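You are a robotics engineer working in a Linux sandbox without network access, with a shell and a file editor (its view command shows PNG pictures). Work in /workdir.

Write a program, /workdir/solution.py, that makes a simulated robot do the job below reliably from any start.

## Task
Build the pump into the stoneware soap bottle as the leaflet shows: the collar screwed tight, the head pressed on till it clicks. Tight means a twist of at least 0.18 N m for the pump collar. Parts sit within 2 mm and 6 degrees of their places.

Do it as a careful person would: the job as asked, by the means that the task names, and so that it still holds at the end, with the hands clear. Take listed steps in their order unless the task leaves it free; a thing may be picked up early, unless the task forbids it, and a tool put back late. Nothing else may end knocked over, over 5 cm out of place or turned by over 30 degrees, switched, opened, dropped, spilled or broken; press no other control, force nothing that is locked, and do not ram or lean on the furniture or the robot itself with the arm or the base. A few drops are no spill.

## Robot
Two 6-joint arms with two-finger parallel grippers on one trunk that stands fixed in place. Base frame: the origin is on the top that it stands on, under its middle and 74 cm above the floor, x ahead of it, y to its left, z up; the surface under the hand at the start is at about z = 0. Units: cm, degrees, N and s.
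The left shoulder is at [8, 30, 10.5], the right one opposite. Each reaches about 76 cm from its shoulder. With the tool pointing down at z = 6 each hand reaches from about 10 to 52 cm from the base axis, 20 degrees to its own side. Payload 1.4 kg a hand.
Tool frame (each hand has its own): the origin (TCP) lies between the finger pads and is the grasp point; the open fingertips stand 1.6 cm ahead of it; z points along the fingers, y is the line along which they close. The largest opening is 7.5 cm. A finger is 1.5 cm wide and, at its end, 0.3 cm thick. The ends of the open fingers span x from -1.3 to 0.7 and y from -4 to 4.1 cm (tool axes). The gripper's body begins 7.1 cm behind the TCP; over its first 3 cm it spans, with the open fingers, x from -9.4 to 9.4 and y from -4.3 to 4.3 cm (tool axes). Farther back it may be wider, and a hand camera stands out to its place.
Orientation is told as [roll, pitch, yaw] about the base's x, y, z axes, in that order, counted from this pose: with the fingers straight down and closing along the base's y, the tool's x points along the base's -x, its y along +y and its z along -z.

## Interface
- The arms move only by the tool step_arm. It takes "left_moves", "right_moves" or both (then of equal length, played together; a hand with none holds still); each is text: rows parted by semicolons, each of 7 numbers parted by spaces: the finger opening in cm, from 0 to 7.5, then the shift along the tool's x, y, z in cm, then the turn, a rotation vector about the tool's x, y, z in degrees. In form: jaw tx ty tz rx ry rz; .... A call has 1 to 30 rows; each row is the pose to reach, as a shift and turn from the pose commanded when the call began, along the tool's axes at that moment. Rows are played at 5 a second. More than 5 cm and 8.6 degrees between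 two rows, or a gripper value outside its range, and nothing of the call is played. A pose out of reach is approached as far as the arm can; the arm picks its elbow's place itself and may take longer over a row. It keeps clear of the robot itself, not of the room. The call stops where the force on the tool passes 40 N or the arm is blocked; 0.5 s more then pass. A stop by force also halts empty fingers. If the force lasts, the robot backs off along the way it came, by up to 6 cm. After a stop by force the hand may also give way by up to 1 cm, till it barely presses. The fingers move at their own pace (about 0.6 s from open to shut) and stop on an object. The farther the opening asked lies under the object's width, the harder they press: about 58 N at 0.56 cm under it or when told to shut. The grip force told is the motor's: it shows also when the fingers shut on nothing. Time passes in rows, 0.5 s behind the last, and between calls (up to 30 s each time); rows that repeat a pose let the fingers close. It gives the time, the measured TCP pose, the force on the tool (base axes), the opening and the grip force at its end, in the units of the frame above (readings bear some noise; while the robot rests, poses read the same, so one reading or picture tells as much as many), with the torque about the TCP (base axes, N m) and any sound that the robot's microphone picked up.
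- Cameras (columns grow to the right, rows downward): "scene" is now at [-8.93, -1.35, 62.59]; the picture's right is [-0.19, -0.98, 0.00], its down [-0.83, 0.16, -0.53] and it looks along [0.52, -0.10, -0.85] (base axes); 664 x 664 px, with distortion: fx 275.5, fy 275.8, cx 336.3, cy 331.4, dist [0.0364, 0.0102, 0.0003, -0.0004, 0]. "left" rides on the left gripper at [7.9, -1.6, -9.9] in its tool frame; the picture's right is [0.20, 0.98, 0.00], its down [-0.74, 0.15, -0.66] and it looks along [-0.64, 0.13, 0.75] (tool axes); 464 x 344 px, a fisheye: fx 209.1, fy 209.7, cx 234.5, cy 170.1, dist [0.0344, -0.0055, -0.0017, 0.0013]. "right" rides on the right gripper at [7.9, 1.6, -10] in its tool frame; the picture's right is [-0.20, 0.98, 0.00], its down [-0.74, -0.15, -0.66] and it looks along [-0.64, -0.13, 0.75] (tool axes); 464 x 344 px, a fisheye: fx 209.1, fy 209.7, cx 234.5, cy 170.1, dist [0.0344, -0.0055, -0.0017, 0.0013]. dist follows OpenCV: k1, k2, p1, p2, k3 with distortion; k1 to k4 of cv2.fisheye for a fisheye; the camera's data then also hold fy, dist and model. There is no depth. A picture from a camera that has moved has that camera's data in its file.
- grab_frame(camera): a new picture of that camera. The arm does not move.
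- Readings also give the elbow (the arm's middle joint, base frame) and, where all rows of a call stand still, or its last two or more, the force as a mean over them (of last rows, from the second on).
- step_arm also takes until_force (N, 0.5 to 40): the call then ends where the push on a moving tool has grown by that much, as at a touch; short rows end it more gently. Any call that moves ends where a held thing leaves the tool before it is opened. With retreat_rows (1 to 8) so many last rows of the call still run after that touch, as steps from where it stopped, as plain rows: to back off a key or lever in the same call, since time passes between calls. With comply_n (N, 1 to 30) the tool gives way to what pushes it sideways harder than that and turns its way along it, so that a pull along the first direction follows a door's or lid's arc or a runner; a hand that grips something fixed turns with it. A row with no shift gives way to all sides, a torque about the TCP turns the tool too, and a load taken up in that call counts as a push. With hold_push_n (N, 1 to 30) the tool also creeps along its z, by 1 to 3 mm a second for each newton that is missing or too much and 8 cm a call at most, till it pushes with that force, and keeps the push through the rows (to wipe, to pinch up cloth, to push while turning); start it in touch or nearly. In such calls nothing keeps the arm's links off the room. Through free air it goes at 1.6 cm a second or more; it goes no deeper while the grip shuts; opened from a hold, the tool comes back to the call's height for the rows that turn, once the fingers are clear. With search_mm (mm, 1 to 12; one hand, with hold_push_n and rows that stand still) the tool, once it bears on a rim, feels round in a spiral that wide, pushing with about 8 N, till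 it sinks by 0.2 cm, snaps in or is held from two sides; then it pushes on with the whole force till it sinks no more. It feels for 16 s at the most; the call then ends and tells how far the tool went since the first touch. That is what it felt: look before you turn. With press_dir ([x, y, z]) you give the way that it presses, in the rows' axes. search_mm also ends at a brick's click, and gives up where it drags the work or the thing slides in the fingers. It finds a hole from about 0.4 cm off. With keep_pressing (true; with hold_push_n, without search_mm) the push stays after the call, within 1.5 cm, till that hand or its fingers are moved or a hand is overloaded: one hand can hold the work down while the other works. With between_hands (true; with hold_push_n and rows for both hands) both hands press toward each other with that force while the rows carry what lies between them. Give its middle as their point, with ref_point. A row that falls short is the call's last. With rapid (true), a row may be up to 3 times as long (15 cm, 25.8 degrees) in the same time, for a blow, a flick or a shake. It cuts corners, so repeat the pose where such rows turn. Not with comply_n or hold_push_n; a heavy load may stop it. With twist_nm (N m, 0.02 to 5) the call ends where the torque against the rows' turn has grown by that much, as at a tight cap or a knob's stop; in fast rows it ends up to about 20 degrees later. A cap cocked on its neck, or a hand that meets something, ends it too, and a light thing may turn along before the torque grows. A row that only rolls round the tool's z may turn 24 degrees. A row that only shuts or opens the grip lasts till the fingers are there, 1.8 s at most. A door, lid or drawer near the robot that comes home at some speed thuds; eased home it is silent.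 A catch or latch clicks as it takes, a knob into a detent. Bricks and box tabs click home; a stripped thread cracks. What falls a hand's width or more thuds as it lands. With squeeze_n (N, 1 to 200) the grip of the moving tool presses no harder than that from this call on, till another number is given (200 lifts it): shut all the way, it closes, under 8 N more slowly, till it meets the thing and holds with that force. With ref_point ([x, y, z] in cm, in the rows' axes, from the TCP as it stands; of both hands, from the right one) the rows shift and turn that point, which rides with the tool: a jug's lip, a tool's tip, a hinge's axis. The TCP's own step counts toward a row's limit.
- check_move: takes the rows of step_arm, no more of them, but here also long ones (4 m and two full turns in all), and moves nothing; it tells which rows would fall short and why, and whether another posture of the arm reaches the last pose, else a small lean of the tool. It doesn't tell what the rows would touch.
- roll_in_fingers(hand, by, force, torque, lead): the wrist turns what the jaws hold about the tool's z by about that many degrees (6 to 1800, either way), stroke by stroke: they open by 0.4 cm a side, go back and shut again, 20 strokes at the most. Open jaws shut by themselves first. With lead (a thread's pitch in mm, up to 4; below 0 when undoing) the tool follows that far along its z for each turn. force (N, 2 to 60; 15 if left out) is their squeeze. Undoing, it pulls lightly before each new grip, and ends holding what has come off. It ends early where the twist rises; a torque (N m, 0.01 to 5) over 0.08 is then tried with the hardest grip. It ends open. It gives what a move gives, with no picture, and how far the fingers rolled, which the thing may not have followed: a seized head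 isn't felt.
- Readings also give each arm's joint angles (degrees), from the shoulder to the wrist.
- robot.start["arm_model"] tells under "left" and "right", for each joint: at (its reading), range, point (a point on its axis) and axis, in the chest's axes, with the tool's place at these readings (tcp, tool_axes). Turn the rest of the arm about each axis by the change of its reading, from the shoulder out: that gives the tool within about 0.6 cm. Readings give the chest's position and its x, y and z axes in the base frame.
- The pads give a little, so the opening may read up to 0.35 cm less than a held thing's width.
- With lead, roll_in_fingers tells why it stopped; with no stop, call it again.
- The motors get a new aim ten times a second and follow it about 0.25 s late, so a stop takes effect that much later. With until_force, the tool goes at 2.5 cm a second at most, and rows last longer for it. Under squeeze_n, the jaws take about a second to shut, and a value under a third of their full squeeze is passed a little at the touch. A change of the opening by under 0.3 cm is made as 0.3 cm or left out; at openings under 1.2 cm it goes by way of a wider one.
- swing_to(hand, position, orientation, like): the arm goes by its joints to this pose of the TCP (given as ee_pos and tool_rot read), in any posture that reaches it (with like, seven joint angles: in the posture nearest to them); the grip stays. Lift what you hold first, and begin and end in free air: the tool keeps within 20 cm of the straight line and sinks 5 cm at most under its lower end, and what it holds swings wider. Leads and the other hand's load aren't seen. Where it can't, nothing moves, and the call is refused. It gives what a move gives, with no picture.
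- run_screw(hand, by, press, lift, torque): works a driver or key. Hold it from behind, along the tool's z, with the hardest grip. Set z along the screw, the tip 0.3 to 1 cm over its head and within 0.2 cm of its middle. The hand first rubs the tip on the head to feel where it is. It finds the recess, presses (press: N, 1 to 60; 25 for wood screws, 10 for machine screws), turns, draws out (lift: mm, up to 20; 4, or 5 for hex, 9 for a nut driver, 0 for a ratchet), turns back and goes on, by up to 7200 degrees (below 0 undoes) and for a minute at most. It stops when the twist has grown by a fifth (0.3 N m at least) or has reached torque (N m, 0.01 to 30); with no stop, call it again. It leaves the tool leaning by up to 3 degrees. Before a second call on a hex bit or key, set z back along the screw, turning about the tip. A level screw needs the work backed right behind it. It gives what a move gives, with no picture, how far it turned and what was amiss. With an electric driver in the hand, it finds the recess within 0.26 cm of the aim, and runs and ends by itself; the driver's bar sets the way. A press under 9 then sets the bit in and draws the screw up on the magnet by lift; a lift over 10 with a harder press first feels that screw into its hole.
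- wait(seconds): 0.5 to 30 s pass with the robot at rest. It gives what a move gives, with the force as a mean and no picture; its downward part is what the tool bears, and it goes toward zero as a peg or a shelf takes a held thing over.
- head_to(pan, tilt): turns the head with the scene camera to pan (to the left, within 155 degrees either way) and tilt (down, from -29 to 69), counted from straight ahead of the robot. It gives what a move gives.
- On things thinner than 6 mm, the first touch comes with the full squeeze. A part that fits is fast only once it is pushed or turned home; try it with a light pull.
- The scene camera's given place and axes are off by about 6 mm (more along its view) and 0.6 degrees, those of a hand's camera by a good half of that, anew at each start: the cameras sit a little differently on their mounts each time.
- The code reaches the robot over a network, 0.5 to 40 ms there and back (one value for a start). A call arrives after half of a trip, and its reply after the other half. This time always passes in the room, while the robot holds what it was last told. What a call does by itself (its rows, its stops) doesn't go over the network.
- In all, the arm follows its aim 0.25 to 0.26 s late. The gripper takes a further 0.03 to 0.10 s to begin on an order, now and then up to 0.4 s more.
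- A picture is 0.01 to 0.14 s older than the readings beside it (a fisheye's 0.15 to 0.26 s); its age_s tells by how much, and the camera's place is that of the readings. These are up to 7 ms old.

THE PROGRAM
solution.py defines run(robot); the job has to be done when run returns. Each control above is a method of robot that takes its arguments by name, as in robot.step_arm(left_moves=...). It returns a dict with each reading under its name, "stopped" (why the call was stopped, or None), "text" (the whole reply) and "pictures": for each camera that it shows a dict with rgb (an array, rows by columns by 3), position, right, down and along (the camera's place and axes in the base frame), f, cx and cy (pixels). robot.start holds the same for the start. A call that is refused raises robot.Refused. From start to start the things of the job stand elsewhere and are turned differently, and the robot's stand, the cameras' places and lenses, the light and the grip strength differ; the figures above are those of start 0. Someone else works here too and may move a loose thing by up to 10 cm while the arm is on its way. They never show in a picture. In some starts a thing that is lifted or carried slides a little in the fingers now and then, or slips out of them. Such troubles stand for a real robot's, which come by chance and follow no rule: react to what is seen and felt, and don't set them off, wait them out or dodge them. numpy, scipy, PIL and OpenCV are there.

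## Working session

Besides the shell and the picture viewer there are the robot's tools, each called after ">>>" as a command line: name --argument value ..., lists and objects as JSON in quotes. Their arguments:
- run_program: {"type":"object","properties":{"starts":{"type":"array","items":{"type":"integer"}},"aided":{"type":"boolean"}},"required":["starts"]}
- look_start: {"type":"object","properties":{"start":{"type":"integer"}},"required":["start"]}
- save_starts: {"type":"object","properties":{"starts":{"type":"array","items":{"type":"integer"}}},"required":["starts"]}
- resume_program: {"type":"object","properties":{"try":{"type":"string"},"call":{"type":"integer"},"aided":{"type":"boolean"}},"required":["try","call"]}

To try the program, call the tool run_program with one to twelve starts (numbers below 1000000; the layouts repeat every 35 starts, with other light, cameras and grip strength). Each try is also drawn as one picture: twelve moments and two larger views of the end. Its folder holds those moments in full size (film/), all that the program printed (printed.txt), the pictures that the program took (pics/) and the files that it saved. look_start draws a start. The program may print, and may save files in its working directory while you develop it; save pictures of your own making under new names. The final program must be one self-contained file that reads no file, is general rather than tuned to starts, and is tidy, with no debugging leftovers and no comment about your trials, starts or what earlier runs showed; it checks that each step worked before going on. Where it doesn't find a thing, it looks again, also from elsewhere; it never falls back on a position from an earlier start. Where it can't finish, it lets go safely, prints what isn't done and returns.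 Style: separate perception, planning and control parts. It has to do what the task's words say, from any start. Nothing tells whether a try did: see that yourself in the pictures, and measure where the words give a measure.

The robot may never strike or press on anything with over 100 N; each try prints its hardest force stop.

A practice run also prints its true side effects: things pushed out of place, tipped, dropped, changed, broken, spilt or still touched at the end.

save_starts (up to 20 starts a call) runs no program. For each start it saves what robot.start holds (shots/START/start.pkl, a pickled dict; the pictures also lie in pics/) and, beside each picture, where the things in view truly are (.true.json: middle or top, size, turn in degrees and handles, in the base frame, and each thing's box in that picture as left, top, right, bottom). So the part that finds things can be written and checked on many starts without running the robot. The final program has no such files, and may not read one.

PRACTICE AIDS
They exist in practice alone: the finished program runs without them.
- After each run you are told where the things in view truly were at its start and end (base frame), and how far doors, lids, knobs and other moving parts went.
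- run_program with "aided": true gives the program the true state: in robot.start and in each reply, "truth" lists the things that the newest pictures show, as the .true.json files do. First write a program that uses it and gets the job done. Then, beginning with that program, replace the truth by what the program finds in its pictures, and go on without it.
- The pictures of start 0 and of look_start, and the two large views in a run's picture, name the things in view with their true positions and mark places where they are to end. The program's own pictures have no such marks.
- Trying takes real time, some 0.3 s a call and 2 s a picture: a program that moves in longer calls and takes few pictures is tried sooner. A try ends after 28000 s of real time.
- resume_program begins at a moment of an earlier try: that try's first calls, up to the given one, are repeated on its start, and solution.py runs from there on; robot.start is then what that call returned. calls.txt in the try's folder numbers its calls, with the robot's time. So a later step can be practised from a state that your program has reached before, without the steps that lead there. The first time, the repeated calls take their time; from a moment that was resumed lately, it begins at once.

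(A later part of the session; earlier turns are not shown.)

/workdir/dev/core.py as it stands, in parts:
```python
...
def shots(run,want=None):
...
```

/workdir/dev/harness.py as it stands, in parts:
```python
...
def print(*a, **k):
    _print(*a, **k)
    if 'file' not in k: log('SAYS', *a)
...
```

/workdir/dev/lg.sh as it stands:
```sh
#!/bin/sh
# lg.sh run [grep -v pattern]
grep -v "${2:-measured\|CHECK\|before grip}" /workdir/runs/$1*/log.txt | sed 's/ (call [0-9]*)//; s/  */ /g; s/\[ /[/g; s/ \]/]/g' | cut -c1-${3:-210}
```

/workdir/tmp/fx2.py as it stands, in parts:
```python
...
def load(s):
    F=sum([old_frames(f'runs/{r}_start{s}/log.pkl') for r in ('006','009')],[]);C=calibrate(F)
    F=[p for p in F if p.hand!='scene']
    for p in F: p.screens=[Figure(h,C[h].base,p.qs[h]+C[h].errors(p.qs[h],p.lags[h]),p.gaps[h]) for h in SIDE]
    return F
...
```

```bash
cd /workdir; cat > tmp/tr.py <<'E'
# when did things move that were not being handled?
import sys,pickle,glob,numpy as np
for r in sys.argv[1:]:
  for d in sorted(glob.glob('/workdir/runs/%s*'%r)):
    try: S=pickle.load(open(d+'/shots.pkl','rb'))
    except Exception: continue
    last={};out=[]
    for s in S:
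        for n,t in s['truth'].items():
            k=n.split()[-1];c=np.array(t['centre'])
            if n in last and (np.linalg.norm(c-last[n][0])>.45 or abs(t['tilt']-last[n][1])>8) and k!=s['tag'] and k not in s['built'][1:] and not(k=='collar' and s['tag'] in('screw','tighten')) and not any(a['held']==k for a in s['arms'].values()) and k!=last[n][3]:
                out.append('%s@%d-%d(%s) %s t%d->%s t%d'%(k,last[n][2],t['call'],s['tag'],last[n][0],last[n][1],c,t['tilt']))
            last[n]=(c,t['tilt'],t['call'],s['tag'])
    print(d.split('/')[-1],'; '.join(out)[:700])
E
python3 tmp/tr.py 020 021; sh dev/lg.sh 021_start0 "CHECK\|rival\|fill\|gate" 190 | awk -F'[[ ]' '$2>=474 && $2<=520'
```

```text
020_start20 funnel@26-28(survey) [ 9.5 63.5  2.2] t0->[ 9.5 69.   2.2] t0; funnel@29-31(survey) [ 9.5 69.   2.2] t0->[ 9.5 63.5  2.2] t0; funnel@38-132(ball) [ 9.5 63.5  2.2] t0->[ 9.5 69.   2.2] t0; funnel@138-289(collar) [ 9.5 69.   2.2] t0->[ 9.5 63.5  2.2] t0; funnel@304-615(head) [ 9.5 63.5  2.2] t0->[ 9.5 69.   2.2] t0
020_start8 funnel@43-100(barrel) [ 4.5 64.   2.2] t0->[ 4.5 58.5  2.2] t0; funnel@100-102(barrel) [ 4.5 58.5  2.2] t0->[ 4.5 64.   2.2] t0; funnel@102-107(barrel) [ 4.5 64.   2.2] t0->[ 4.5 58.5  2.2] t0; funnel@111-113(barrel) [ 4.5 58.5  2.2] t0->[ 4.5 64.   2.2] t0; funnel@113-119(barrel) [ 4.5 64.   2.2] t0->[ 4.5 58.5  2.2] t0; funnel@122-148(ball) [ 4.5 58.5  2.2] t0->[ 4.5 64.   2.2] t0; funnel@154-196(spring) [ 4.5 64.   2.2] t0->[ 4.5 58.5  2.2] t0; funnel@205-226(piston) [ 4.5 58.5  2.2] t0->[ 4.5 64.   2.2] t0; funnel@239-392(collar) [ 4.5 64.   2.2] t0->[ 4.5 58.5  2.2] t0
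021_start0 bottle@358-365(piston) [41.6  6.4  6.4] t0->[41.1  6.7  6.7] t6; bottle@392-400(piston) [41.   6.8  6.6] t6->[41.4  6.6  6.5] t1; bottle@404-411(piston) [41.5  6.6  6.4] t0->[41.1  6.8  6.6] t4; bottle@446-451(piston) [41.   7.2  6.7] t7->[41.4  6.7  6.4] t0; head@477-479(collar) [ 42.5 -10.1   2.3] t0->[34.9 -4.7  2.3] t180
021_start12 funnel@54-103(barrel) [ 4.5 59.   2.2] t0->[ 4.5 53.5  2.2] t0; funnel@172-197(spring) [ 4.5 53.5  2.2] t0->[ 4.5 59.   2.2] t0
021_start15 
021_start19 
021_start2 funnel@505-507(head) [ 9.5 64.   2.2] t0->[ 9.5 58.5  2.2] t0
021_start21 funnel@3-4(None) [ 9.5 58.5  2.2] t0->[ 9.5 64.   2.2] t0
021_start22 bottle@294-296(spring) [30.8  8.3  6.4] t0->[31.8  9.   6.4] t0
021_start3 funnel@57-82(barrel) [ 4.5 59.   2.2] t0->[ 4.5 53.5  2.2] t0; funnel@98-127(ball) [ 4.5 53.5  2.2] t0->[ 4.5 59.   2.2] t0
021_start33 
021_start7 bottle@1155-1162(screw) [40.2  9.9  6.6] t5->[39.8  9.7  6.4] t0; bottle@1417-1457(tighten) [40.9  8.6  6.6] t6->[41.1  8.2  6.7] t7; bottle@1546-1553(screw) [41.2  7.5  6.7] t7->[40.5  7.8  6.4] t0; bottle@1761-1786(tighten) [40.7  7.4  6.4] t0->[41.   7.   6.5] t1; bottle@2637-2716(tighten) [42.7  5.1  6.6] t5->[44.3  5.9  6.5] t2; bottle@2717-2725(screw) [44.3  5.9  6.5] t2->[44.5  7.2  6.4] t0
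[474 668s] measured #72 pics [197, 198] | bottle 0.93/298 t0.1 err [-0.07 0.1 0.] | gasket 0.46/73 t0.9 err [-0.25 0.02 -0.04] | barrel 0.84/126 t0.2 err [-0. 0.12 -0.04] | piston 0.68/94 t1
[474 668s] SEAT piston [0.02 -0.01 1.45] TRUE piston origin [-0.1 0. 10.51] tilt 0 yaw -91.0 bottle [41.4, 6.7, 6.4] tilt 0 yaw -43.0
[479 678s] measured #73 pics [201] | collar 0.58/211 t16.7 err [0.02 -0.15 0.02] T22
[482 686s] measured #74 pics [201, 203] | collar 0.64/385 t20.5 err [0.03 -0.09 0.02] T22
[482 686s] WAY collar cost 0.9 right 0 lean 38 open 5.06 cpu 117
[486 694s] measured #75 pics [205] | collar 0.72/159 t20.5 err [0.05 -0.06 -0.02] T22
[489 699s] before grip collar pad off [-0.02 -0.03 0.08] gap 5.04 q [20. 6. 29. 49. -19. 96.] lag [0.1 0.1 0.12 -0.16 -0.1 0.74]
[490 702s] gripped collar pad off [-0.01 -0.06 0.08] gap 3.65 q [20. 6. 29. 49. -19. 96.] lag [0.12 0.08 0.11 -0.16 -0.08 0.64]
[491 704s] NOTE step_arm stopped in row 7 (right hand): the held thing left the tool; the commanded pose is now the measured one ['stopped in row 7 (right hand): the held thing left the tool
[491 704s] SAYS the collar slipped out of the fingers
[500 716s] found collar fit 0.75 at [36.86 -18.81 0.87] t28 err [0.07 0.06 0.07] T24
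[503 721s] measured #76 pics [209] | collar 0.73/165 t24.9 err [0.01 0.03 -0.01] T24
[506 728s] measured #77 pics [209, 211] | collar 0.63/352 t24.7 err [0.02 -0.02 -0.03] T24
[506 728s] WAY collar cost 0.7 left 0 lean 68 open 5.06 cpu 123
[512 744s] measured #78 pics [214] | collar 0.73/142 t25.4 err [-0.05 -0.05 -0.04] T24
```

```bash
cd /workdir && wc -l src/*.py dev/*.py && cat dev/build.sh dev/lg.sh && cat src/10_geometry.py src/20_shapes.py
```

```text
   175 src/10_geometry.py
   195 src/20_shapes.py
   253 src/30_vision.py
    93 src/31_kinds.py
   107 src/32_calibration.py
   140 src/34_eyes.py
   400 src/36_finder.py
   175 src/40_planning.py
    36 src/42_survey.py
   265 src/44_grasps.py
   268 src/50_control.py
   470 src/60_work.py
   185 src/70_job.py
    32 dev/aided.py
   104 dev/core.py
    22 dev/e2.py
    25 dev/e3.py
    18 dev/e4.py
    25 dev/e5.py
    23 dev/e6.py
    21 dev/e7.py
    28 dev/e8.py
    19 dev/e9.py
   136 dev/harness.py
    48 dev/kin.py
    49 dev/loc.py
    15 dev/mont.py
    45 dev/s1.py
    19 dev/s2.py
    35 dev/shape.py
    24 dev/truth.py
    53 dev/vis.py
    19 dev/x1.py
    37 dev/x2.py
    97 dev/xlib.py
  3656 total
#!/bin/sh
cd /workdir && cat src/*.py "$@" > solution.py && python3 -m py_compile solution.py
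#!/bin/sh
# lg.sh run [grep -v pattern]
grep -v "${2:-measured\|CHECK\|before grip}" /workdir/runs/$1*/log.txt | sed 's/ (call [0-9]*)//; s/  */ /g; s/\[ /[/g; s/ \]/]/g' | cut -c1-${3:-210}
import copy
import itertools
from collections import namedtuple

import cv2
import numpy as np
from scipy.linalg import block_diag
from scipy.spatial import ConvexHull
from scipy.spatial.distance import cdist
from scipy.spatial.transform import Rotation

# ======================================================================================
# GEOMETRY: rigid poses (4 x 4 matrices) and the kinematics of the arms
# ======================================================================================

RAD = np.pi / 180
UP = np.array([0.0, 0.0, 1.0])
SIDE = {"left": 1, "right": -1}
OTHER = {"left": "right", "right": "left"}


def unit(v):
    v = np.asarray(v, float)
    return v / (np.linalg.norm(v, axis=-1, keepdims=True) + 1e-12)


def rot(vector):
    """Rotation matrix of a rotation vector in degrees."""
    return cv2.Rodrigues(np.asarray(vector, float) * RAD)[0]


def rotvec(matrix):
    """Rotation vector, in degrees, of a rotation matrix."""
    m = matrix
    v = np.array([m[2, 1] - m[1, 2], m[0, 2] - m[2, 0], m[1, 0] - m[0, 1]]) / 2
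    sine, cosine = np.linalg.norm(v), (np.trace(m[:3, :3]) - 1) / 2
    if sine < 1e-6 and cosine < 0:
        return cv2.Rodrigues(np.ascontiguousarray(m[:3, :3]))[0].ravel() / RAD
    return v * np.arctan2(sine, cosine) / max(sine, 1e-12) / RAD


def rot_x(angle):
    c, s = np.cos(angle * RAD), np.sin(angle * RAD)
    return np.array([[1, 0, 0], [0, c, -s], [0, s, c]])


def rot_y(angle):
    c, s = np.cos(angle * RAD), np.sin(angle * RAD)
    return np.array([[c, 0, s], [0, 1, 0], [-s, 0, c]])


def rot_z(angle):
    c, s = np.cos(angle * RAD), np.sin(angle * RAD)
    return np.array([[c, -s, 0], [s, c, 0], [0, 0, 1]])


def angle_between(a, b):
    return np.arccos(np.clip(unit(a) @ unit(b), -1, 1)) / RAD


def rot_between(a, b):
    """The smallest rotation that takes direction a to direction b."""
    axis = np.cross(a, b)
    if np.linalg.norm(axis) < 1e-9:
        axis = np.cross(a, [0.6, 0.8, 0.0] if abs(unit(a)[2]) > 0.5 else UP)
    return rot(unit(axis) * angle_between(a, b))


def heading(v):
    return np.arctan2(v[1], v[0]) / RAD


def wrap(angle):
    return (angle + 180) % 360 - 180


def pose(position=(0, 0, 0), rotation=None):
    t = np.eye(4)
    t[:3, 3] = position
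    if rotation is not None:
        t[:3, :3] = rotation
    return t


def inverse(t):
    return pose(-t[:3, :3].T @ t[:3, 3], t[:3, :3].T)


def apply(t, points):
    return np.asarray(points, float) @ t[:3, :3].T + t[:3, 3]


def shifted(t, shift):
    return pose(t[:3, 3] + shift, t[:3, :3])


def turned(t, rotation, about):
    return pose(about + rotation @ (t[:3, 3] - about), rotation @ t[:3, :3])


def moved(t, twist):
    """t shifted by twist[:3] and turned about its own origin by twist[3:], in base axes."""
    return pose(t[:3, 3] + twist[:3], rot(twist[3:]) @ t[:3, :3])


def difference(a, b):
    """The twist that moves pose b to pose a."""
    return np.r_[a[:3, 3] - b[:3, 3], rotvec(a[:3, :3] @ b[:3, :3].T)]


def twists_about(axes, points, origin):
    """Twists at origin (as columns) of turns by one degree about these lines."""
    return np.hstack([np.cross(axes, origin - points) * RAD, axes]).T


JOINT_LOW = np.array([-148.0, -88, -88, -88, -88, -118])
JOINT_HIGH = np.array([148.0, 118, 85, 88, 88, 118])
TOOL_DOWN = np.diag([-1.0, 1.0, -1.0])
FLANGE_TO_TOOL = np.array([[0.0, 0, 1], [0, 1, 0], [-1, 0, 0]])
UPPER_ARM, FOREARM, WRIST = 26.4, np.array([24.5, 0, 6.0]), 7.4
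WRIST_TO_TCP = np.array([4.4, 0, 16.63])


def shoulder(hand):
    return np.array([6.0, 30.0 * SIDE[hand], 10.5])


def chain(hand, q):
    """Points on the joints' axes, those axes, and the tool's pose."""
    r0 = rot_z(q[0])
    r1, r2, r3 = (r0 @ rot_y(a) for a in np.cumsum(q[1:4]))
    r4 = r3 @ rot_z(q[4])
    tool = r4 @ rot_x(q[5]) @ FLANGE_TO_TOOL
    points = shoulder(hand) + np.cumsum(
        [np.zeros(3), r0[:, 0] * 2, r1[:, 2] * UPPER_ARM, r2 @ FOREARM, r3[:, 0] * WRIST, np.zeros(3)], axis=0)
    axes = np.array([UP, r0[:, 1], r0[:, 1], r0[:, 1], r3[:, 2], r4[:, 0]])
    return points, axes, pose(points[5] + tool @ WRIST_TO_TCP, tool)


def forward(hand, q):
    return chain(hand, q)[2]


def backward(hand, t):
    """Joint angles of a tool pose (elbow up), or None beyond the arm's length."""
    wrist = t[:3, 3] - t[:3, :3] @ WRIST_TO_TCP - shoulder(hand)
    yaw = heading(wrist)
    m = rot_z(-yaw) @ t[:3, :3] @ FLANGE_TO_TOOL.T
    pitch = np.arctan2(-m[2, 0], m[0, 0])
    out = np.hypot(wrist[0], wrist[1]) - 2 - WRIST * np.cos(pitch)
    up = wrist[2] + WRIST * np.sin(pitch)
    fore = np.hypot(FOREARM[0], FOREARM[2])
    cosine = (out ** 2 + up ** 2 - UPPER_ARM ** 2 - fore ** 2) / (2 * UPPER_ARM * fore)
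    if abs(cosine) > 1:
        return None
    bend = np.arccos(cosine)
    lift = np.arctan2(out, up) - np.arctan2(fore * np.sin(bend), UPPER_ARM + fore * cosine)
    elbow = bend - np.arctan2(FOREARM[0], FOREARM[2])
    return np.array([yaw * RAD, lift, elbow, pitch - lift - elbow, np.arcsin(np.clip(m[1, 0], -1, 1)),
                     np.arctan2(-m[1, 2], m[1, 1])]) / RAD


def joint_margin(q):
    return -99.0 if q is None else min((q - JOINT_LOW).min(), (JOINT_HIGH - q).min())


def sweep(change):
    """About how many cm the hand travels, at most, when its joints change by so many degrees."""
    return np.abs(change) @ [45, 45, 40, 26, 19, 12] * RAD


def tool_axes(azimuth, lean):
    """Tool pointing down with its back (-x) towards azimuth; a positive lean swings the
    fingers that way and the camera under the hand, a negative one the camera over it."""
    return rot_z(azimuth) @ rot_y(-lean) @ TOOL_DOWN


# ======================================================================================
# MODELS: the shapes of the things and of the gripper
# ======================================================================================


class Lathe:
    """A solid of revolution about the z axis of `frame`. The profile lists (radius, height)
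    corners, going out along the bottom, up the outside and back in along the top. The corners
    numbered in `creases` show as an edge even where both their faces are seen."""

    CELL, BORDER = 0.02, 0.6

    def __init__(self, profile, frame=None, creases=()):
        self.frame, self.creases = np.eye(4) if frame is None else frame, creases
        self.corners = np.array(profile, float)
        along = unit(np.roll(self.corners, -1, 0) - self.corners)
        self.faces = np.stack([along[:, 1], -along[:, 0]], 1)
        self.low = np.array([0, self.corners[:, 1].min() - self.BORDER])
        self.high = self.corners.max(0) + self.BORDER
        width, height = ((self.high - self.low) / self.CELL).astype(int) + 2
        inside = np.zeros((height, width), np.uint8)
        cv2.fillPoly(inside, [np.round((self.corners - self.low) / self.CELL).astype(np.int32)], 1)
        self.table = self.CELL * (cv2.distanceTransform(1 - inside, cv2.DIST_L2, 5)
                                  - cv2.distanceTransform(inside, cv2.DIST_L2, 5) + inside)

    def distance(self, points):
        p = apply(inverse(self.frame), points)
        flat = np.stack([np.hypot(p[..., 0], p[..., 1]), p[..., 2]], -1)
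        near = np.clip(flat, self.low, self.high)
        cell = np.round((near - self.low) / self.CELL).astype(int)
        return self.table[cell[..., 1], cell[..., 0]] + np.linalg.norm(flat - near, axis=-1)

    def shell(self):
        """Points spread over the surface."""
        rings = [start + share * (end - start) for start, end in zip(self.corners, np.roll(self.corners, -1, 0))
                 for share in np.arange(0, 1, 1 / (1 + int(np.linalg.norm(end - start) / 1.2)))]
        points = np.vstack([[rot_z(turn)[:, 0] * r + UP * z for turn in np.arange(0, 360, 90 / (1 + int(r * 2)))]
                            for r, z in rings])
        return apply(self.frame, points[np.unique((points / 0.3).round(), axis=0, return_index=True)[1]])

    def outline(self, eye, step):
        """Points where the solid ends as seen from eye, and the outward normals there."""
        eye = apply(inverse(self.frame), eye)
        reach, towards = np.hypot(eye[0], eye[1]) + 1e-9, np.arctan2(eye[1], eye[0])
        rows = [np.zeros((0, 5))]
        for i, (r, z) in enumerate(self.corners):
            before, after = self.faces[i - 1], self.faces[i]
            if r > 0 and before[0] * after[1] > before[1] * after[0]:
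                turn = np.linspace(-np.pi, np.pi, max(8, int(2 * np.pi * r / step)), endpoint=False)
                view = np.stack([reach * np.cos(turn) - r, np.full_like(turn, eye[2] - z)], 1)
                a, b = view @ before, view @ after
                normal = unit(np.sign(a)[:, None] * (a[:, None] * after - b[:, None] * before))
                shown = (a * b < 0) | (np.minimum(a, b) > 0) & (i in self.creases)
                rows.append(np.column_stack([np.tile([r, z], (len(turn), 1)), normal, turn])[shown])
            end = self.corners[(i + 1) % len(self.corners)]
            if after[0] > 0.05:
                cosine = (after[0] * r + after[1] * (z - eye[2])) / (after[0] * reach)
                count = int(np.linalg.norm(end - [r, z]) / step + 0.5)
                if abs(cosine) < 1 and count:
                    line = [r, z] + (np.arange(count)[:, None] + 0.5) / count * (end - [r, z])
                    rows += [np.column_stack([line, np.tile([*after, side * np.arccos(cosine)], (count, 1))])
                             for side in (-1, 1)]
        r, z, out, up, turn = np.vstack(rows).T
        c, s = np.cos(turn + towards), np.sin(turn + towards)
        return (apply(self.frame, np.stack([r * c, r * s, z], 1)),
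                np.stack([out * c, out * s, up], 1) @ self.frame[:3, :3].T)


class Hull:
    """The convex solid round some corners."""

    def __init__(self, corners):
        self.corners = np.array(corners, float)
        hull = ConvexHull(self.corners)
        self.planes = np.unique(hull.equations.round(6), axis=0)
        self.edges = [(self.corners[np.delete(hull.simplices[i], k)], hull.equations[[i, j]])
                      for i, row in enumerate(hull.neighbors) for k, j in enumerate(row) if i < j]

    def distance(self, points):
        return (points @ self.planes[:, :3].T + self.planes[:, 3]).max(-1)

    def shell(self):
        return self.corners

    def hides(self, eye, points, swell):
        start = self.planes[:, :3] @ eye + self.planes[:, 3] - swell
        rate = (points - eye) @ self.planes[:, :3].T + 1e-9
        cut = -start / rate
        return np.where(rate < 0, cut, 0).max(-1) < np.where(rate > 0, cut, 1).min(-1)

    def outline(self, eye, step):
        points, normals = [np.zeros((0, 3))], [np.zeros((0, 3))]
        for (start, end), planes in self.edges:
            a, b = planes[:, :3] @ eye + planes[:, 3]
            if a * b < 0:
                count = max(1, int(np.linalg.norm(end - start) / step))
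                points.append(start + (np.arange(count)[:, None] + 0.5) / count * (end - start))
                normals.append(np.tile(unit(abs(b) * planes[0, :3] + abs(a) * planes[1, :3]), (count, 1)))
        return np.vstack(points), np.vstack(normals)


def loft(*sections):
    """The hull of rectangles, each given as (z, low x, high x, low y, high y)."""
    return Hull([(x, y, z) for z, x0, x1, y0, y1 in sections for x in (x0, x1) for y in (y0, y1)])


BOARD_HALF, BOARD_TOP, BOARD_BEVEL = np.array([14.0, 20.0]), 1.2, 0.3


class Slab:
    """The work board: x across its depth, y along its width, with rounded edges."""

    def distance(self, points):
        d = np.abs(points - UP * BOARD_TOP / 2) - [*BOARD_HALF, BOARD_TOP / 2] + BOARD_BEVEL
        return np.linalg.norm(np.maximum(d, 0), axis=-1) + np.minimum(d.max(-1), 0) - BOARD_BEVEL

    def shell(self):
        return np.array([[*-BOARD_HALF, 0], [*BOARD_HALF, BOARD_TOP]])

    def outline(self, eye, step):
        points, normals = [], []
        for axis, sign in ((0, 1), (0, -1), (1, 1), (1, -1)):
            out, along = np.eye(3)[axis] * sign, np.eye(3)[1 - axis]
            spine = out * (BOARD_HALF[axis] - BOARD_BEVEL) + UP * (BOARD_TOP - BOARD_BEVEL)
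            if eye @ out > BOARD_HALF[axis]:
                spine[2] = BOARD_BEVEL - 0.08
            normal = unit(np.cross(along, eye - spine))
            normal *= np.sign(normal @ out)
            run = np.arange(1 - BOARD_HALF[1 - axis], BOARD_HALF[1 - axis] - 0.9, max(step, 0.6))
            points.append(spine + BOARD_BEVEL * normal + run[:, None] * along)
            normals.append(np.tile(normal, (len(run), 1)))
        return np.vstack(points), np.vstack(normals)


def rod(start, end, radius, count):
    """Spheres (x, y, z, radius) along a line."""
    return np.column_stack([np.linspace(start, end, count), np.full(count, radius)])


def finger_spheres():
    rows = []
    for z, back in ((1.45, -0.7), (1.05, -1.1), (0.6, -1.55), (0.1, -2.0), (-0.5, -2.6), (-1.2, -3.3),
                    (-2.0, -4.1), (-2.9, -5.1), (-3.9, -7.0), (-5.2, -9.7)):
        r = np.interp(z, [-4.5, -1.0, 1.4], [1.05, 0.36, 0.15])
        rows.append(rod([back + r, r, z], [0.68 - r, r, z], r, int((0.68 - back) / max(0.45, 1.3 * r)) + 1))
    return np.vstack(rows)


FINGER_SPHERES = finger_spheres()
FINGER_TIP = [(1.38, -0.43, 0.65, 0, 0.29), (-1.0, -2.56, 0.65, 0.05, 0.69)]
FINGER_ROOT = [(-1.0, -2.56, 0.65, 0.05, 0.69), (-4.0, -5.25, 0.65, 0.26, 1.87)]
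FINGER_HULLS = [loft(*FINGER_TIP), loft(*FINGER_ROOT, (-5.7, -9.5, 0.65, 0.3, 2.25))]
PALM_HULL = loft((-5.5, -9.7, 0.7, -4.6, 4.6), (-8.6, -9.7, 0.7, -4.6, 4.6))


def gripper_spheres(hand, gap):
    finger = FINGER_SPHERES + [0, gap / 2, 0, 0]
    wide = max(4.4, gap / 2 + 2.3) - 1.5
    camera = [7.9, -1.6 * SIDE[hand], -10.7]
    return np.vstack([finger, finger * [1, -1, 1, 1], rod([-4.4, 0, -9.5], [-4.4, 0, -18], 3.1, 4),
                      *[rod([x, -wide, -6.9], [x, wide, -6.9], 1.9, 4) for x in (-8, -5.7, -3.4, -1.1)],
                      rod([0, 0, -11.6], camera, 0.8, 6), [[*camera, 1.7]]])


class Figure:
    """An arm as it stands at joint angles q, as spheres; `load` adds spheres in the tool's frame."""

    def __init__(self, hand, base, q, gap, load=None):
        points, axes, tool = chain(hand, q)
        points, axes = apply(base, points), axes @ base[:3, :3].T
        self.tool, self.gap = base @ tool, gap
        hand_part = gripper_spheres(hand, gap)
        if load is not None:
            hand_part = np.vstack([load, hand_part])
        hand_part[:, :3] = apply(self.tool, hand_part[:, :3])
        self.links = np.vstack([rod(points[4] + axes[4] * 3.5, points[4] + axes[4] * 6.5, 3.5, 2),
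                                rod(points[2], points[3], 4.2, 7), rod(points[3], points[4], 3.6, 3)[1:]])
        self.spheres = np.vstack([hand_part, self.links])
        self.upper_arm = rod(points[1], points[2], 5.0, 6)

    def hides(self, eye, points, margin=0.0):
        local_eye, local = apply(inverse(self.tool), eye), apply(inverse(self.tool), points)
        swell = margin * np.linalg.norm(local_eye)
        hidden = PALM_HULL.hides(local_eye, local, 0.1 + swell)
        for flip in ([1, 1, 1], [1, -1, 1]):
            for hull in FINGER_HULLS:
                hidden |= hull.hides(local_eye * flip - [0, self.gap / 2, 0],
                                     local * flip - [0, self.gap / 2, 0], 0.06 + swell)
        bulky = np.vstack([self.spheres[self.spheres[:, 3] > 2], self.spheres[-12:-11], self.upper_arm])
        bulky = bulky[np.linalg.norm(bulky[:, :3] - eye, axis=1) > bulky[:, 3] + 0.5]
        ahead = unit(points - eye) @ (bulky[:, :3] - eye).T
        crossed = (((bulky[:, :3] - eye) ** 2).sum(1) - ahead ** 2 < (bulky[:, 3] + swell) ** 2) & (ahead > 0)
        return hidden | (crossed & (ahead < np.linalg.norm(points - eye, axis=-1, keepdims=True))).any(-1)
```

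```bash
cd /workdir && cat src/60_work.py
```

```text
# ======================================================================================
# CONTROL 2: getting about, taking parts and putting them in
# ======================================================================================


def note(*words):
    pass


class Mover:
    """Takes the hands from place to place."""

    def __init__(self, link, eyes, finder):
        self.link, self.arms, self.eyes, self.finder = link, link.arms, eyes, finder
        self.room, self.things = eyes.room, eyes.room.things
        self.planner = Planner(self.room, self.arms)
        self.watcher = None

    def other(self, arm):
        return self.arms[OTHER[arm.hand]]

    def posture(self, arm, tool):
        q = self.planner.joints(arm.hand, tool, -2)
        if q is None:
            raise Trouble(f"the {arm.hand} arm does not reach")
        return q

    def _drive(self, arm, goal, need):
        """Follows a route with this much room, if there is one; tells whether the arm arrived."""
        if not self.room.steadied and self.finder.bottle_has_moved():
            raise Trouble("the bottle has been moved")
        if not arm.counted:
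            arm.recount()
        route = self.planner.route(arm.hand, goal, need) if self.planner.clearance(arm.hand, goal) > 0.3 else None
        return bool(route) and arm.follow(route, pace=2.8 if arm.held else 3.5, hold=2)

    def travel(self, arm, goal):
        for need in (2.0, 2.0, 1.2, 0.6):
            if self._drive(arm, goal, need):
                return
            note("no way", arm.hand, need, self.planner.clearance(arm.hand, goal), self.planner.clearance(arm.hand, arm.angles))
            if not self.room.steadied:
                self.park(self.other(arm))
        raise Trouble(f"the {arm.hand} arm finds no way")

    def park(self, arm):
        rest = self.planner.rest(arm.hand)
        if arm is self.watcher:
            self.watcher = None
        return np.abs(arm.angles - rest).max() < 3 or self._drive(arm, rest, 2.0) or self._drive(arm, rest, 0.8)

    def make_room(self, arm, tools, gap):
        """Parks the other arm if it is near any of these poses."""
        figures = [arm.figure(self.posture(arm, tool), gap) for tool in tools]
        if min(spheres_apart(figure.spheres, self.other(arm).standing.spheres) for figure in figures) < 6:
            self.park(self.other(arm))

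    def withdraw(self, arm):
        """Takes a hand straight out of a tight place: upwards, or backwards where that is roomier."""
        def roominess(way):
            postures = [self.planner.joints(arm.hand, shifted(arm.tool, way * far), -2) for far in (0.7, 1.5, 3)]
            return sum(-9 if q is None else min(1, self.planner.clearance(arm.hand, q)) for q in postures)

        for _ in range(5):
            if self.planner.clearance(arm.hand, arm.angles) > 1.2:
                return
            way = UP if arm.held else max((UP, -arm.tool[:3, 2]), key=roominess)
            if not arm.line(shifted(arm.tool, way * 3)):
                return

    def look_at(self, arm, points, distances, elevations, skip=(), earlier=()):
        """A picture that has some points in plain view, from another side than the earlier ones; or None."""
        target, screens = points.mean(0), [self.other(arm).standing, *self.room.obstacles(skip)]

        def cost(spot):
            q, eye = spot
            turn = min([60] + [angle_between(eye - target, picture.eye - target) for picture in earlier])
            return sweep(q - arm.angles) - 200 * self.planner.view(arm.hand, q, points, screens).mean() - 1.5 * turn

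        spots = self.planner.lookouts(arm.hand, target, distances, elevations, 2.0, 16)
        if not spots:
            return None
        self.travel(arm, min(spots, key=cost)[0])
        return self.eyes.look(arm.hand)

    def post(self, arm, target, tall, tools):
        """Sends the other hand to where its camera sees the target from the side while arm takes these poses."""
        other, self.watcher = self.other(arm), None
        goal = self.planner.post(other.hand, target, tall, [arm.figure(self.posture(arm, tool)) for tool in tools])
        if goal is None:
            self.park(other)
        else:
            if self.planner.clearance(other.hand, goal) < 2:
                self.park(arm)
            self.travel(other, goal)
            self.watcher = other

    def pictures(self, arm):
        return [self.eyes.look(each.hand) for each in (self.watcher, arm) if each]


class Handler(Mover):
    """Takes parts, passes them from hand to hand and sets them down."""

    GRIP_GAUGE = np.diag(1 / np.array([0.1, 0.1, 0.09, 2, 2, 2]))

    def __init__(self, link, eyes, finder):
        super().__init__(link, eyes, finder)
        self.grasps = Grasps(self.planner)

    def shut_on(self, arm, name, pinch, squeeze=None, failure=Trouble):
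        arm.fingers(0, squeeze or pinch.squeeze, 8)
        if abs(arm.gap - pinch.width) > 0.45:
            arm.fingers(pinch.width + 1.3, 200)
            raise failure(f"the fingers did not get hold of the {name}")

    def examine(self, thing):
        """Looks at a loose part from close by till it is clear how it lies."""
        points, pictures = apply(thing.pose, thing.kind.shell), []
        arm = self.arms["left" if points[:, 1].mean() > 0 else "right"]
        self.park(self.other(arm))
        near = 10.5 + thing.kind.radius * 0.7
        for _ in range(4):
            picture = (self.look_at(arm, points, (near, near + 4), (35, 75), [thing], pictures)
                       or self.look_at(arm, points, (near + 4, near + 14), (30, 90), [thing], pictures))
            if picture is None:
                return
            pictures.append(picture)
            sure = self.finder.confirm(thing, pictures)
            if sure is None:
                raise Lost(f"the {thing.kind.name} is not where it was seen", pictures)
            if sure:
                return

    def take(self, step):
        thing = self.things[step.name]
        self.examine(thing)
        way = self.grasps.way(step, thing)
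        if way is None:
            raise Lost(f"no hand can get at the {step.name}")
        note("way", step, way)
        arm = self.arms[way.hand]
        self.make_room(arm, [thing.pose @ way.hold], way.opening)
        arm.fingers(way.opening, 200)
        self.travel(arm, self.posture(arm, shifted(thing.pose @ way.hold, UP * way.rise)))
        picture = self.eyes.look(arm.hand)
        if not self.finder.refine(thing, picture):
            raise Lost(f"the {step.name} is not where it was seen", [picture])
        tool = thing.pose @ way.hold
        arm.line(shifted(tool, UP * 0.35))
        arm.settle(tool, PAD, self.GRIP_GAUGE)
        if way.pinch.overhang < 0.1:
            arm.dip(0.3)
            arm.relax()
        note("before grip", step, arm, tool)
        self.shut_on(arm, step.name, way.pinch, failure=Lost)
        note("gripped", step, arm, tool)
        arm.hold(thing, way.pinch)
        arm.line(shifted(arm.tool, UP * (way.rise + 1)))
        self.withdraw(arm)
        return arm

    def sight(self, arm, unsure=False):
        self.eyes.sight(arm, self.pictures(arm), unsure)

    def hand_over(self, giver, step):
        """Passes the held part to the other hand, which grips it from its other end."""
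        taker, thing, self.watcher = self.other(giver), giver.held, None
        self.sight(giver, True)
        plan = self.grasps.handover(step, giver.hand, giver.pinch, inverse(thing.seat))
        if plan is None:
            self.set_down(giver)
            raise Trouble(f"the {step.name} can't be passed to the other hand")
        note("handover", plan.cost, plan.place[:3, 3])
        self.make_room(giver, [plan.place @ inverse(thing.seat)], giver.gap)
        self.travel(giver, self.posture(giver, plan.place @ inverse(thing.seat)))
        taker.fingers(plan.pinch.width + 1.2, 200)
        self.travel(taker, self.posture(taker, backed(thing.pose @ plan.hold, 4)))
        self.watcher = taker
        for distance in (2.2, 0, 0):
            self.sight(giver, distance > 0)
            tool = backed(thing.pose @ plan.hold, distance)
            if np.linalg.norm(difference(tool, taker.tool)[:3]) > 0.6:
                taker.line(tool)
            taker.settle(tool, PAD, self.GRIP_GAUGE / (1 + distance / 2))
        note("before grip", step, taker, tool)
        self.shut_on(taker, step.name, plan.pinch)
        note("gripped", step, taker, tool)
        taker.hold(giver.release(), plan.pinch)
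        giver.fingers(giver.pinch.width + 0.9, rows=4)
        giver.line(backed(giver.tool, 4))
        self.watcher = giver
        self.sight(taker, True)
        return taker

    def set_down(self, arm):
        """Puts the held part on a free spot of the board."""
        tool = self.grasps.setting_down(arm.hand, arm.held)
        if tool is None:
            raise Trouble(f"there is no place to put the {arm.held.kind.name}")
        self.make_room(arm, [tool], arm.gap)
        self.travel(arm, self.posture(arm, shifted(tool, UP * 3)))
        arm.line(shifted(tool, UP * 0.3))
        arm.dip(0.45)
        arm.release()
        arm.relax()
        arm.fingers(arm.pinch.width + 1, rows=4)
        arm.line(shifted(arm.tool, UP * 4))

    def ready(self, arm, step):
        """The hand that holds the part well for putting it in, after handovers if need be."""
        for _ in range(3):
            if arm.pinch in step.pinches and self.grasps.fitting(arm.hand, step, inverse(arm.held.seat))[0] < np.inf:
                return arm
            arm = self.hand_over(arm, step)
        self.set_down(arm)
        raise Trouble(f"the {step.name} is held too awkwardly")


class Fitter(Handler):
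    """Puts held parts into the bottle."""

    def mouth(self, step):
        guide = self.things[step.guide]
        return apply(guide.pose, UP * guide.kind.shell[:, 2].max())

    def height(self, thing):
        return apply(inverse(self.things["bottle"].pose), thing.position)[2]

    def goal(self, arm, step, height, spin=None):
        """The tool's pose that has the held part in line with its guide, at this height."""
        bottle, mouth = self.things["bottle"], self.mouth(step)
        turn = rot_between(arm.held.axis, bottle.axis) @ arm.held.pose[:3, :3] if spin is None else rot_z(spin)
        return pose(mouth + bottle.axis * (height - (mouth - bottle.position) @ bottle.axis), turn) @ inverse(arm.held.seat)

    def sight_over_bottle(self, arm, unsure=False):
        self.sight(arm, unsure)
        bottle = self.things["bottle"]
        if bottle.points > 60 and bottle.support < 0.2:
            raise BottleLost("the bottle is not where it was")

    def line_up(self, arm, step, gate, hover=0.0, aim=(0, 0, 0), unsure=False):
        """Brings the held part into a gate. With hover, a dip by that much will centre it."""
        height, centre, tolerance = gate
        for attempt in range(7):
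            self.sight_over_bottle(arm, unsure and not attempt)
            point = apply(arm.held.seat, UP * centre)
            arc = arm.rates(apply(arm.tool, point))[:, 1]
            goal = shifted(self.goal(arm, step, height), arc[:3] * hover / arc[2] + aim)
            gauge = arm.gauge(tolerance, 0.25 if hover else max(0.13, 1.5 * tolerance), 1.5 if hover else 2.0)
            note("gate", step, arm, goal, -arm.miss(goal, point)[:3])
            if excess(gauge @ arm.miss(goal, point)).max() < 1 + attempt / 10:
                return
            arm.settle(goal, point, gauge / 0.9, 6)

    def enter(self, arm, step):
        """Dips the part into a tight opening. Where it rests on the rim instead, it is lifted and aimed anew."""
        rim = step.rim[0]
        arm.line(self.goal(arm, step, rim + HOVER + 0.1))
        for attempt in range(10):
            aim = rot_z(137.5 * attempt)[:, 0] * 0.045 * np.sqrt(max(0, attempt - 1))
            self.line_up(arm, step, step.rim, HOVER, aim)
            arm.dip(self.height(arm.held) - rim + 0.55)
            if step.kind is HEAD:
                arm.press(PUSH * 8)
            else:
                self.sight_over_bottle(arm)
            note("dipped", step, arm, self.height(arm.held) - rim)
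            if self.height(arm.held) < rim - 0.25:
                return
            if step.kind is HEAD:
                arm.relax()
            arm.dip(self.height(arm.held) - rim - HOVER)
        raise Trouble(f"the {step.name} does not go in")

    def press_home(self, arm, step):
        """Presses harder and harder till the part clicks."""
        self.link.heard = ""
        arm.fingers(0, 45)
        for _ in range(8):
            if not arm.press(PUSH * 3.5) or "snap" in self.link.heard or "click" in self.link.heard:
                break
            note("pressed", arm.force, self.height(arm.held))
        arm.relax()
        arm.relax()

    def put_in(self, arm, step):
        _, spin = self.grasps.fitting(arm.hand, step, inverse(arm.held.seat))
        high = step.gates[0][0]
        self.post(arm, self.mouth(step), 2 * step.kind.radius,
                  [self.goal(arm, step, z, spin) for z in (high + 2, step.release, (high + step.release) / 2)])
        if self.watcher:
            self.eyes.measure(self.eyes.assembly(0.25), [self.eyes.look(self.watcher.hand)], (12, 3, 2))
        self.travel(arm, self.posture(arm, self.goal(arm, step, high + 1.5, spin)))
        self.sight_over_bottle(arm, True)
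        for gate in step.gates:
            if not arm.line(self.goal(arm, step, gate[0] + 0.1)):
                raise Trouble(f"the {step.name} can't be brought over the bottle")
            self.line_up(arm, step, gate)
        if step.rim:
            self.enter(arm, step)
        if step.kind is HEAD:
            self.press_home(arm, step)
        elif self.height(arm.held) > step.release + 0.25:
            arm.dip(self.height(arm.held) - step.release)
        arm.release()
        arm.fingers(arm.pinch.width + 1, rows=4)
        arm.line(shifted(arm.tool, UP * 3.5))

    def look_at_seat(self, arm, step):
        part = self.things[step.name]
        across, tilt = (0.15, 3) if step.kind is GASKET else (0.05, 2.5)
        for sink in (0.2, 0.8):
            pictures = self.pictures(arm)
            if self.eyes.measure_built(part, pictures, sink, tilt, across):
                break
            part.seat = part.home
        else:
            raise Lost(f"the {step.name} is not to be seen in its place")
        off, rise = np.linalg.norm(part.seat[:2, 3]), part.seat[2, 3] - step.seat
        note("seat", step, off, rise, angle_between(part.seat[:3, 2], UP))
        if off > 0.3 + across or rise > 0.2 or angle_between(part.seat[:3, 2], UP) > 6:
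            raise Trouble(f"the {step.name} does not sit in its place")

    def look_inside(self, arm, step):
        for viewer in (arm, self.other(arm), arm):
            picture = self.look_at(viewer, self.mouth(step)[None], (8.5, 14), (85, 90), [self.things["barrel"]])
            if picture:
                self.eyes.measure(self.eyes.assembly(), [picture])
                if self.finder.is_inside(step.kind, picture):
                    return
            self.park(viewer)
        raise Lost(f"the {step.name} is not to be seen in the barrel")


class Screwer(Fitter):
    """Screws the collar down."""

    LEFT_OVER = 70  # degrees of thread that are left for the hand that tightens
    TWIST = 0.42  # N m, well over what counts as tight, since the readings are rough

    def swivel(self, arm, start, angle, **options):
        """Turns the tool on about the bottle's axis till it is at this angle from start, anticlockwise
        from above. With the collar in its fingers it follows the thread."""
        foot, turn = self.things["bottle"].position, difference(arm.tool, start)[5]
        lead = UP * THREAD_PITCH / 360 * (arm.jaw == 0)
        return arm.follow([self.posture(arm, shifted(turned(start, rot_z(each), foot), lead * each))
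                           for each in np.linspace(turn, angle, int(abs(angle - turn) / 6.5) + 2)[1:]], 3, **options)

    def collar_grip(self, step, plan, turn=0.0):
        return pose(self.things[step.name].position) @ step.pinch.hold(plan.spin - turn, plan.lean)

    def thread_left(self, arm, step):
        """By how many degrees the collar has still to turn, going by its height."""
        collar = self.things[step.name]
        if not self.eyes.measure_built(collar, self.pictures(arm), 0.15, 1):
            raise Trouble("the collar is not to be seen on the bottle")
        note("stroke", step, arm, self.height(collar))
        return (self.height(collar) - COLLAR_TIGHT) / THREAD_PITCH * 360

    def grip_collar(self, arm, step, plan):
        tool = self.collar_grip(step, plan)
        if np.abs(difference(tool, arm.tool)).max() > 0.6:
            arm.line(tool)
        arm.settle(tool, PAD, np.diag(1 / np.array([0.1, 0.1, 0.2, 1.5, 1.5, 5])), 5)
        self.shut_on(arm, step.name, step.pinch, 40)
        return arm.tool

    def swing_back(self, arm, step, plan):
        turn = wrap(heading(self.collar_grip(step, plan)[:3, 1]) - heading(arm.tool[:3, 1]))
        self.swivel(arm, arm.tool, turn)

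    def run_down(self, step):
        """Turns the collar nearly home in long strokes, bearing down on it to keep the bottle still."""
        plan = self.grasps.spinning(step)
        if plan is None:
            return
        arm, opening = self.arms[plan.hand], step.pinch.width + 1.2
        self.post(arm, self.things[step.name].position + UP, 2,
                  [shifted(self.collar_grip(step, plan, share * plan.angle), UP * rise)
                   for share, rise in ((0, 4), (0, 0), (0.25, 0), (0.75, 0), (1, 0), (1, 4), (0.5, 0))])
        arm.fingers(opening, 200)
        self.travel(arm, self.posture(arm, shifted(self.collar_grip(step, plan), UP * 3.5)))
        lefts = [self.thread_left(arm, step)]
        while lefts[-1] > self.LEFT_OVER + 25 and (len(lefts) < 6 or lefts[-6] - lefts[-1] > 1.5 * plan.angle):
            start, angle = self.grip_collar(arm, step, plan), min(plan.angle, lefts[-1] - self.LEFT_OVER)
            arm.press(PUSH * 14)
            self.swivel(arm, start, -angle, wrench=PUSH * 14)
            arm.relax()
            arm.fingers(opening)
            self.swing_back(arm, step, plan)
            lefts.append(self.thread_left(arm, step))
        arm.line(shifted(arm.tool, UP * 3.5))

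    def twist(self, arm):
        """The torque on a hand about the bottle's axis."""
        lever = (arm.position - self.things["bottle"].position) / 100
        return arm.moment[2] + np.cross(lever, arm.force)[2]

    def steady(self, holder, tool):
        """Takes hold of the bottle's body."""
        bottle = self.things["bottle"]
        offset = tool[:3, 3] - bottle.position
        holder.fingers(7.5, 200)
        self.travel(holder, self.posture(holder, backed(tool, 5)))
        for distance in (2.5, 0):
            self.eyes.measure(self.eyes.assembly(), self.pictures(holder))
            tool = pose(bottle.position + offset, tool[:3, :3])
            holder.line(backed(tool, distance))
        holder.settle(tool, PAD, self.GRIP_GAUGE / 1.5)
        self.shut_on(holder, "bottle", BODY_PINCH)
        self.room.steadied = holder

    def unsteady(self):
        holder, self.room.steadied = self.room.steadied, None
        holder.relax()
        holder.fingers(7.5, 200, 4)
        holder.line(backed(holder.tool, 5))

    def twist_stroke(self, arm, holder, start, longest):
        """Turns the collar step by step, both arms braced for the torque; tells whether it got tight."""
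        twist = braced = turn = 0
        while turn < longest and twist < self.TWIST:
            turn = -difference(arm.tool, start)[5] + (3 if twist < 0.12 else 1)
            self.swivel(arm, start, -turn, wrench=np.eye(6)[5] * -braced, hold=2)
            twist = self.twist(arm)
            note("tighten", turn, twist, self.twist(holder), arm, holder, start)
            if twist > max(0.12, braced):
                holder.press(np.eye(6)[5] * (twist - braced), 1)
                braced = twist
        return twist >= self.TWIST

    def tighten(self, step):
        """Turns the collar tight with one hand while the other holds the bottle."""
        plan, hold = self.grasps.tightening(step) or (None, None)
        if plan is None:
            raise Trouble("the hands can't get at the bottle and the collar together")
        arm, opening = self.arms[plan.hand], step.pinch.width + 1.2
        holder, self.watcher = self.other(arm), None
        note("tightening", plan, hold)
        self.park(holder)
        arm.fingers(opening, 200)
        self.travel(arm, self.posture(arm, backed(self.collar_grip(step, plan), 4)))
        self.watcher = arm
        self.steady(holder, hold)
        self.watcher = holder
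        left, tight = self.thread_left(arm, step), False
        for _ in range(int((max(left, 0) + 200) / plan.angle) + 1):
            tight = self.twist_stroke(arm, holder, self.grip_collar(arm, step, plan), plan.angle)
            for _ in range(2):
                arm.relax()
                holder.relax()
            arm.fingers(opening)
            if tight:
                break
            self.swing_back(arm, step, plan)
            self.thread_left(arm, step)
        arm.line(backed(arm.tool, 4))
        self.unsteady()
        if not tight:
            raise Trouble("the collar does not get tight")
        return arm

    def screw(self, step):
        self.run_down(step)
        arm = self.tighten(step)
        if self.thread_left(arm, step) > 200:
            raise Trouble("the collar has stuck before it is home")
```

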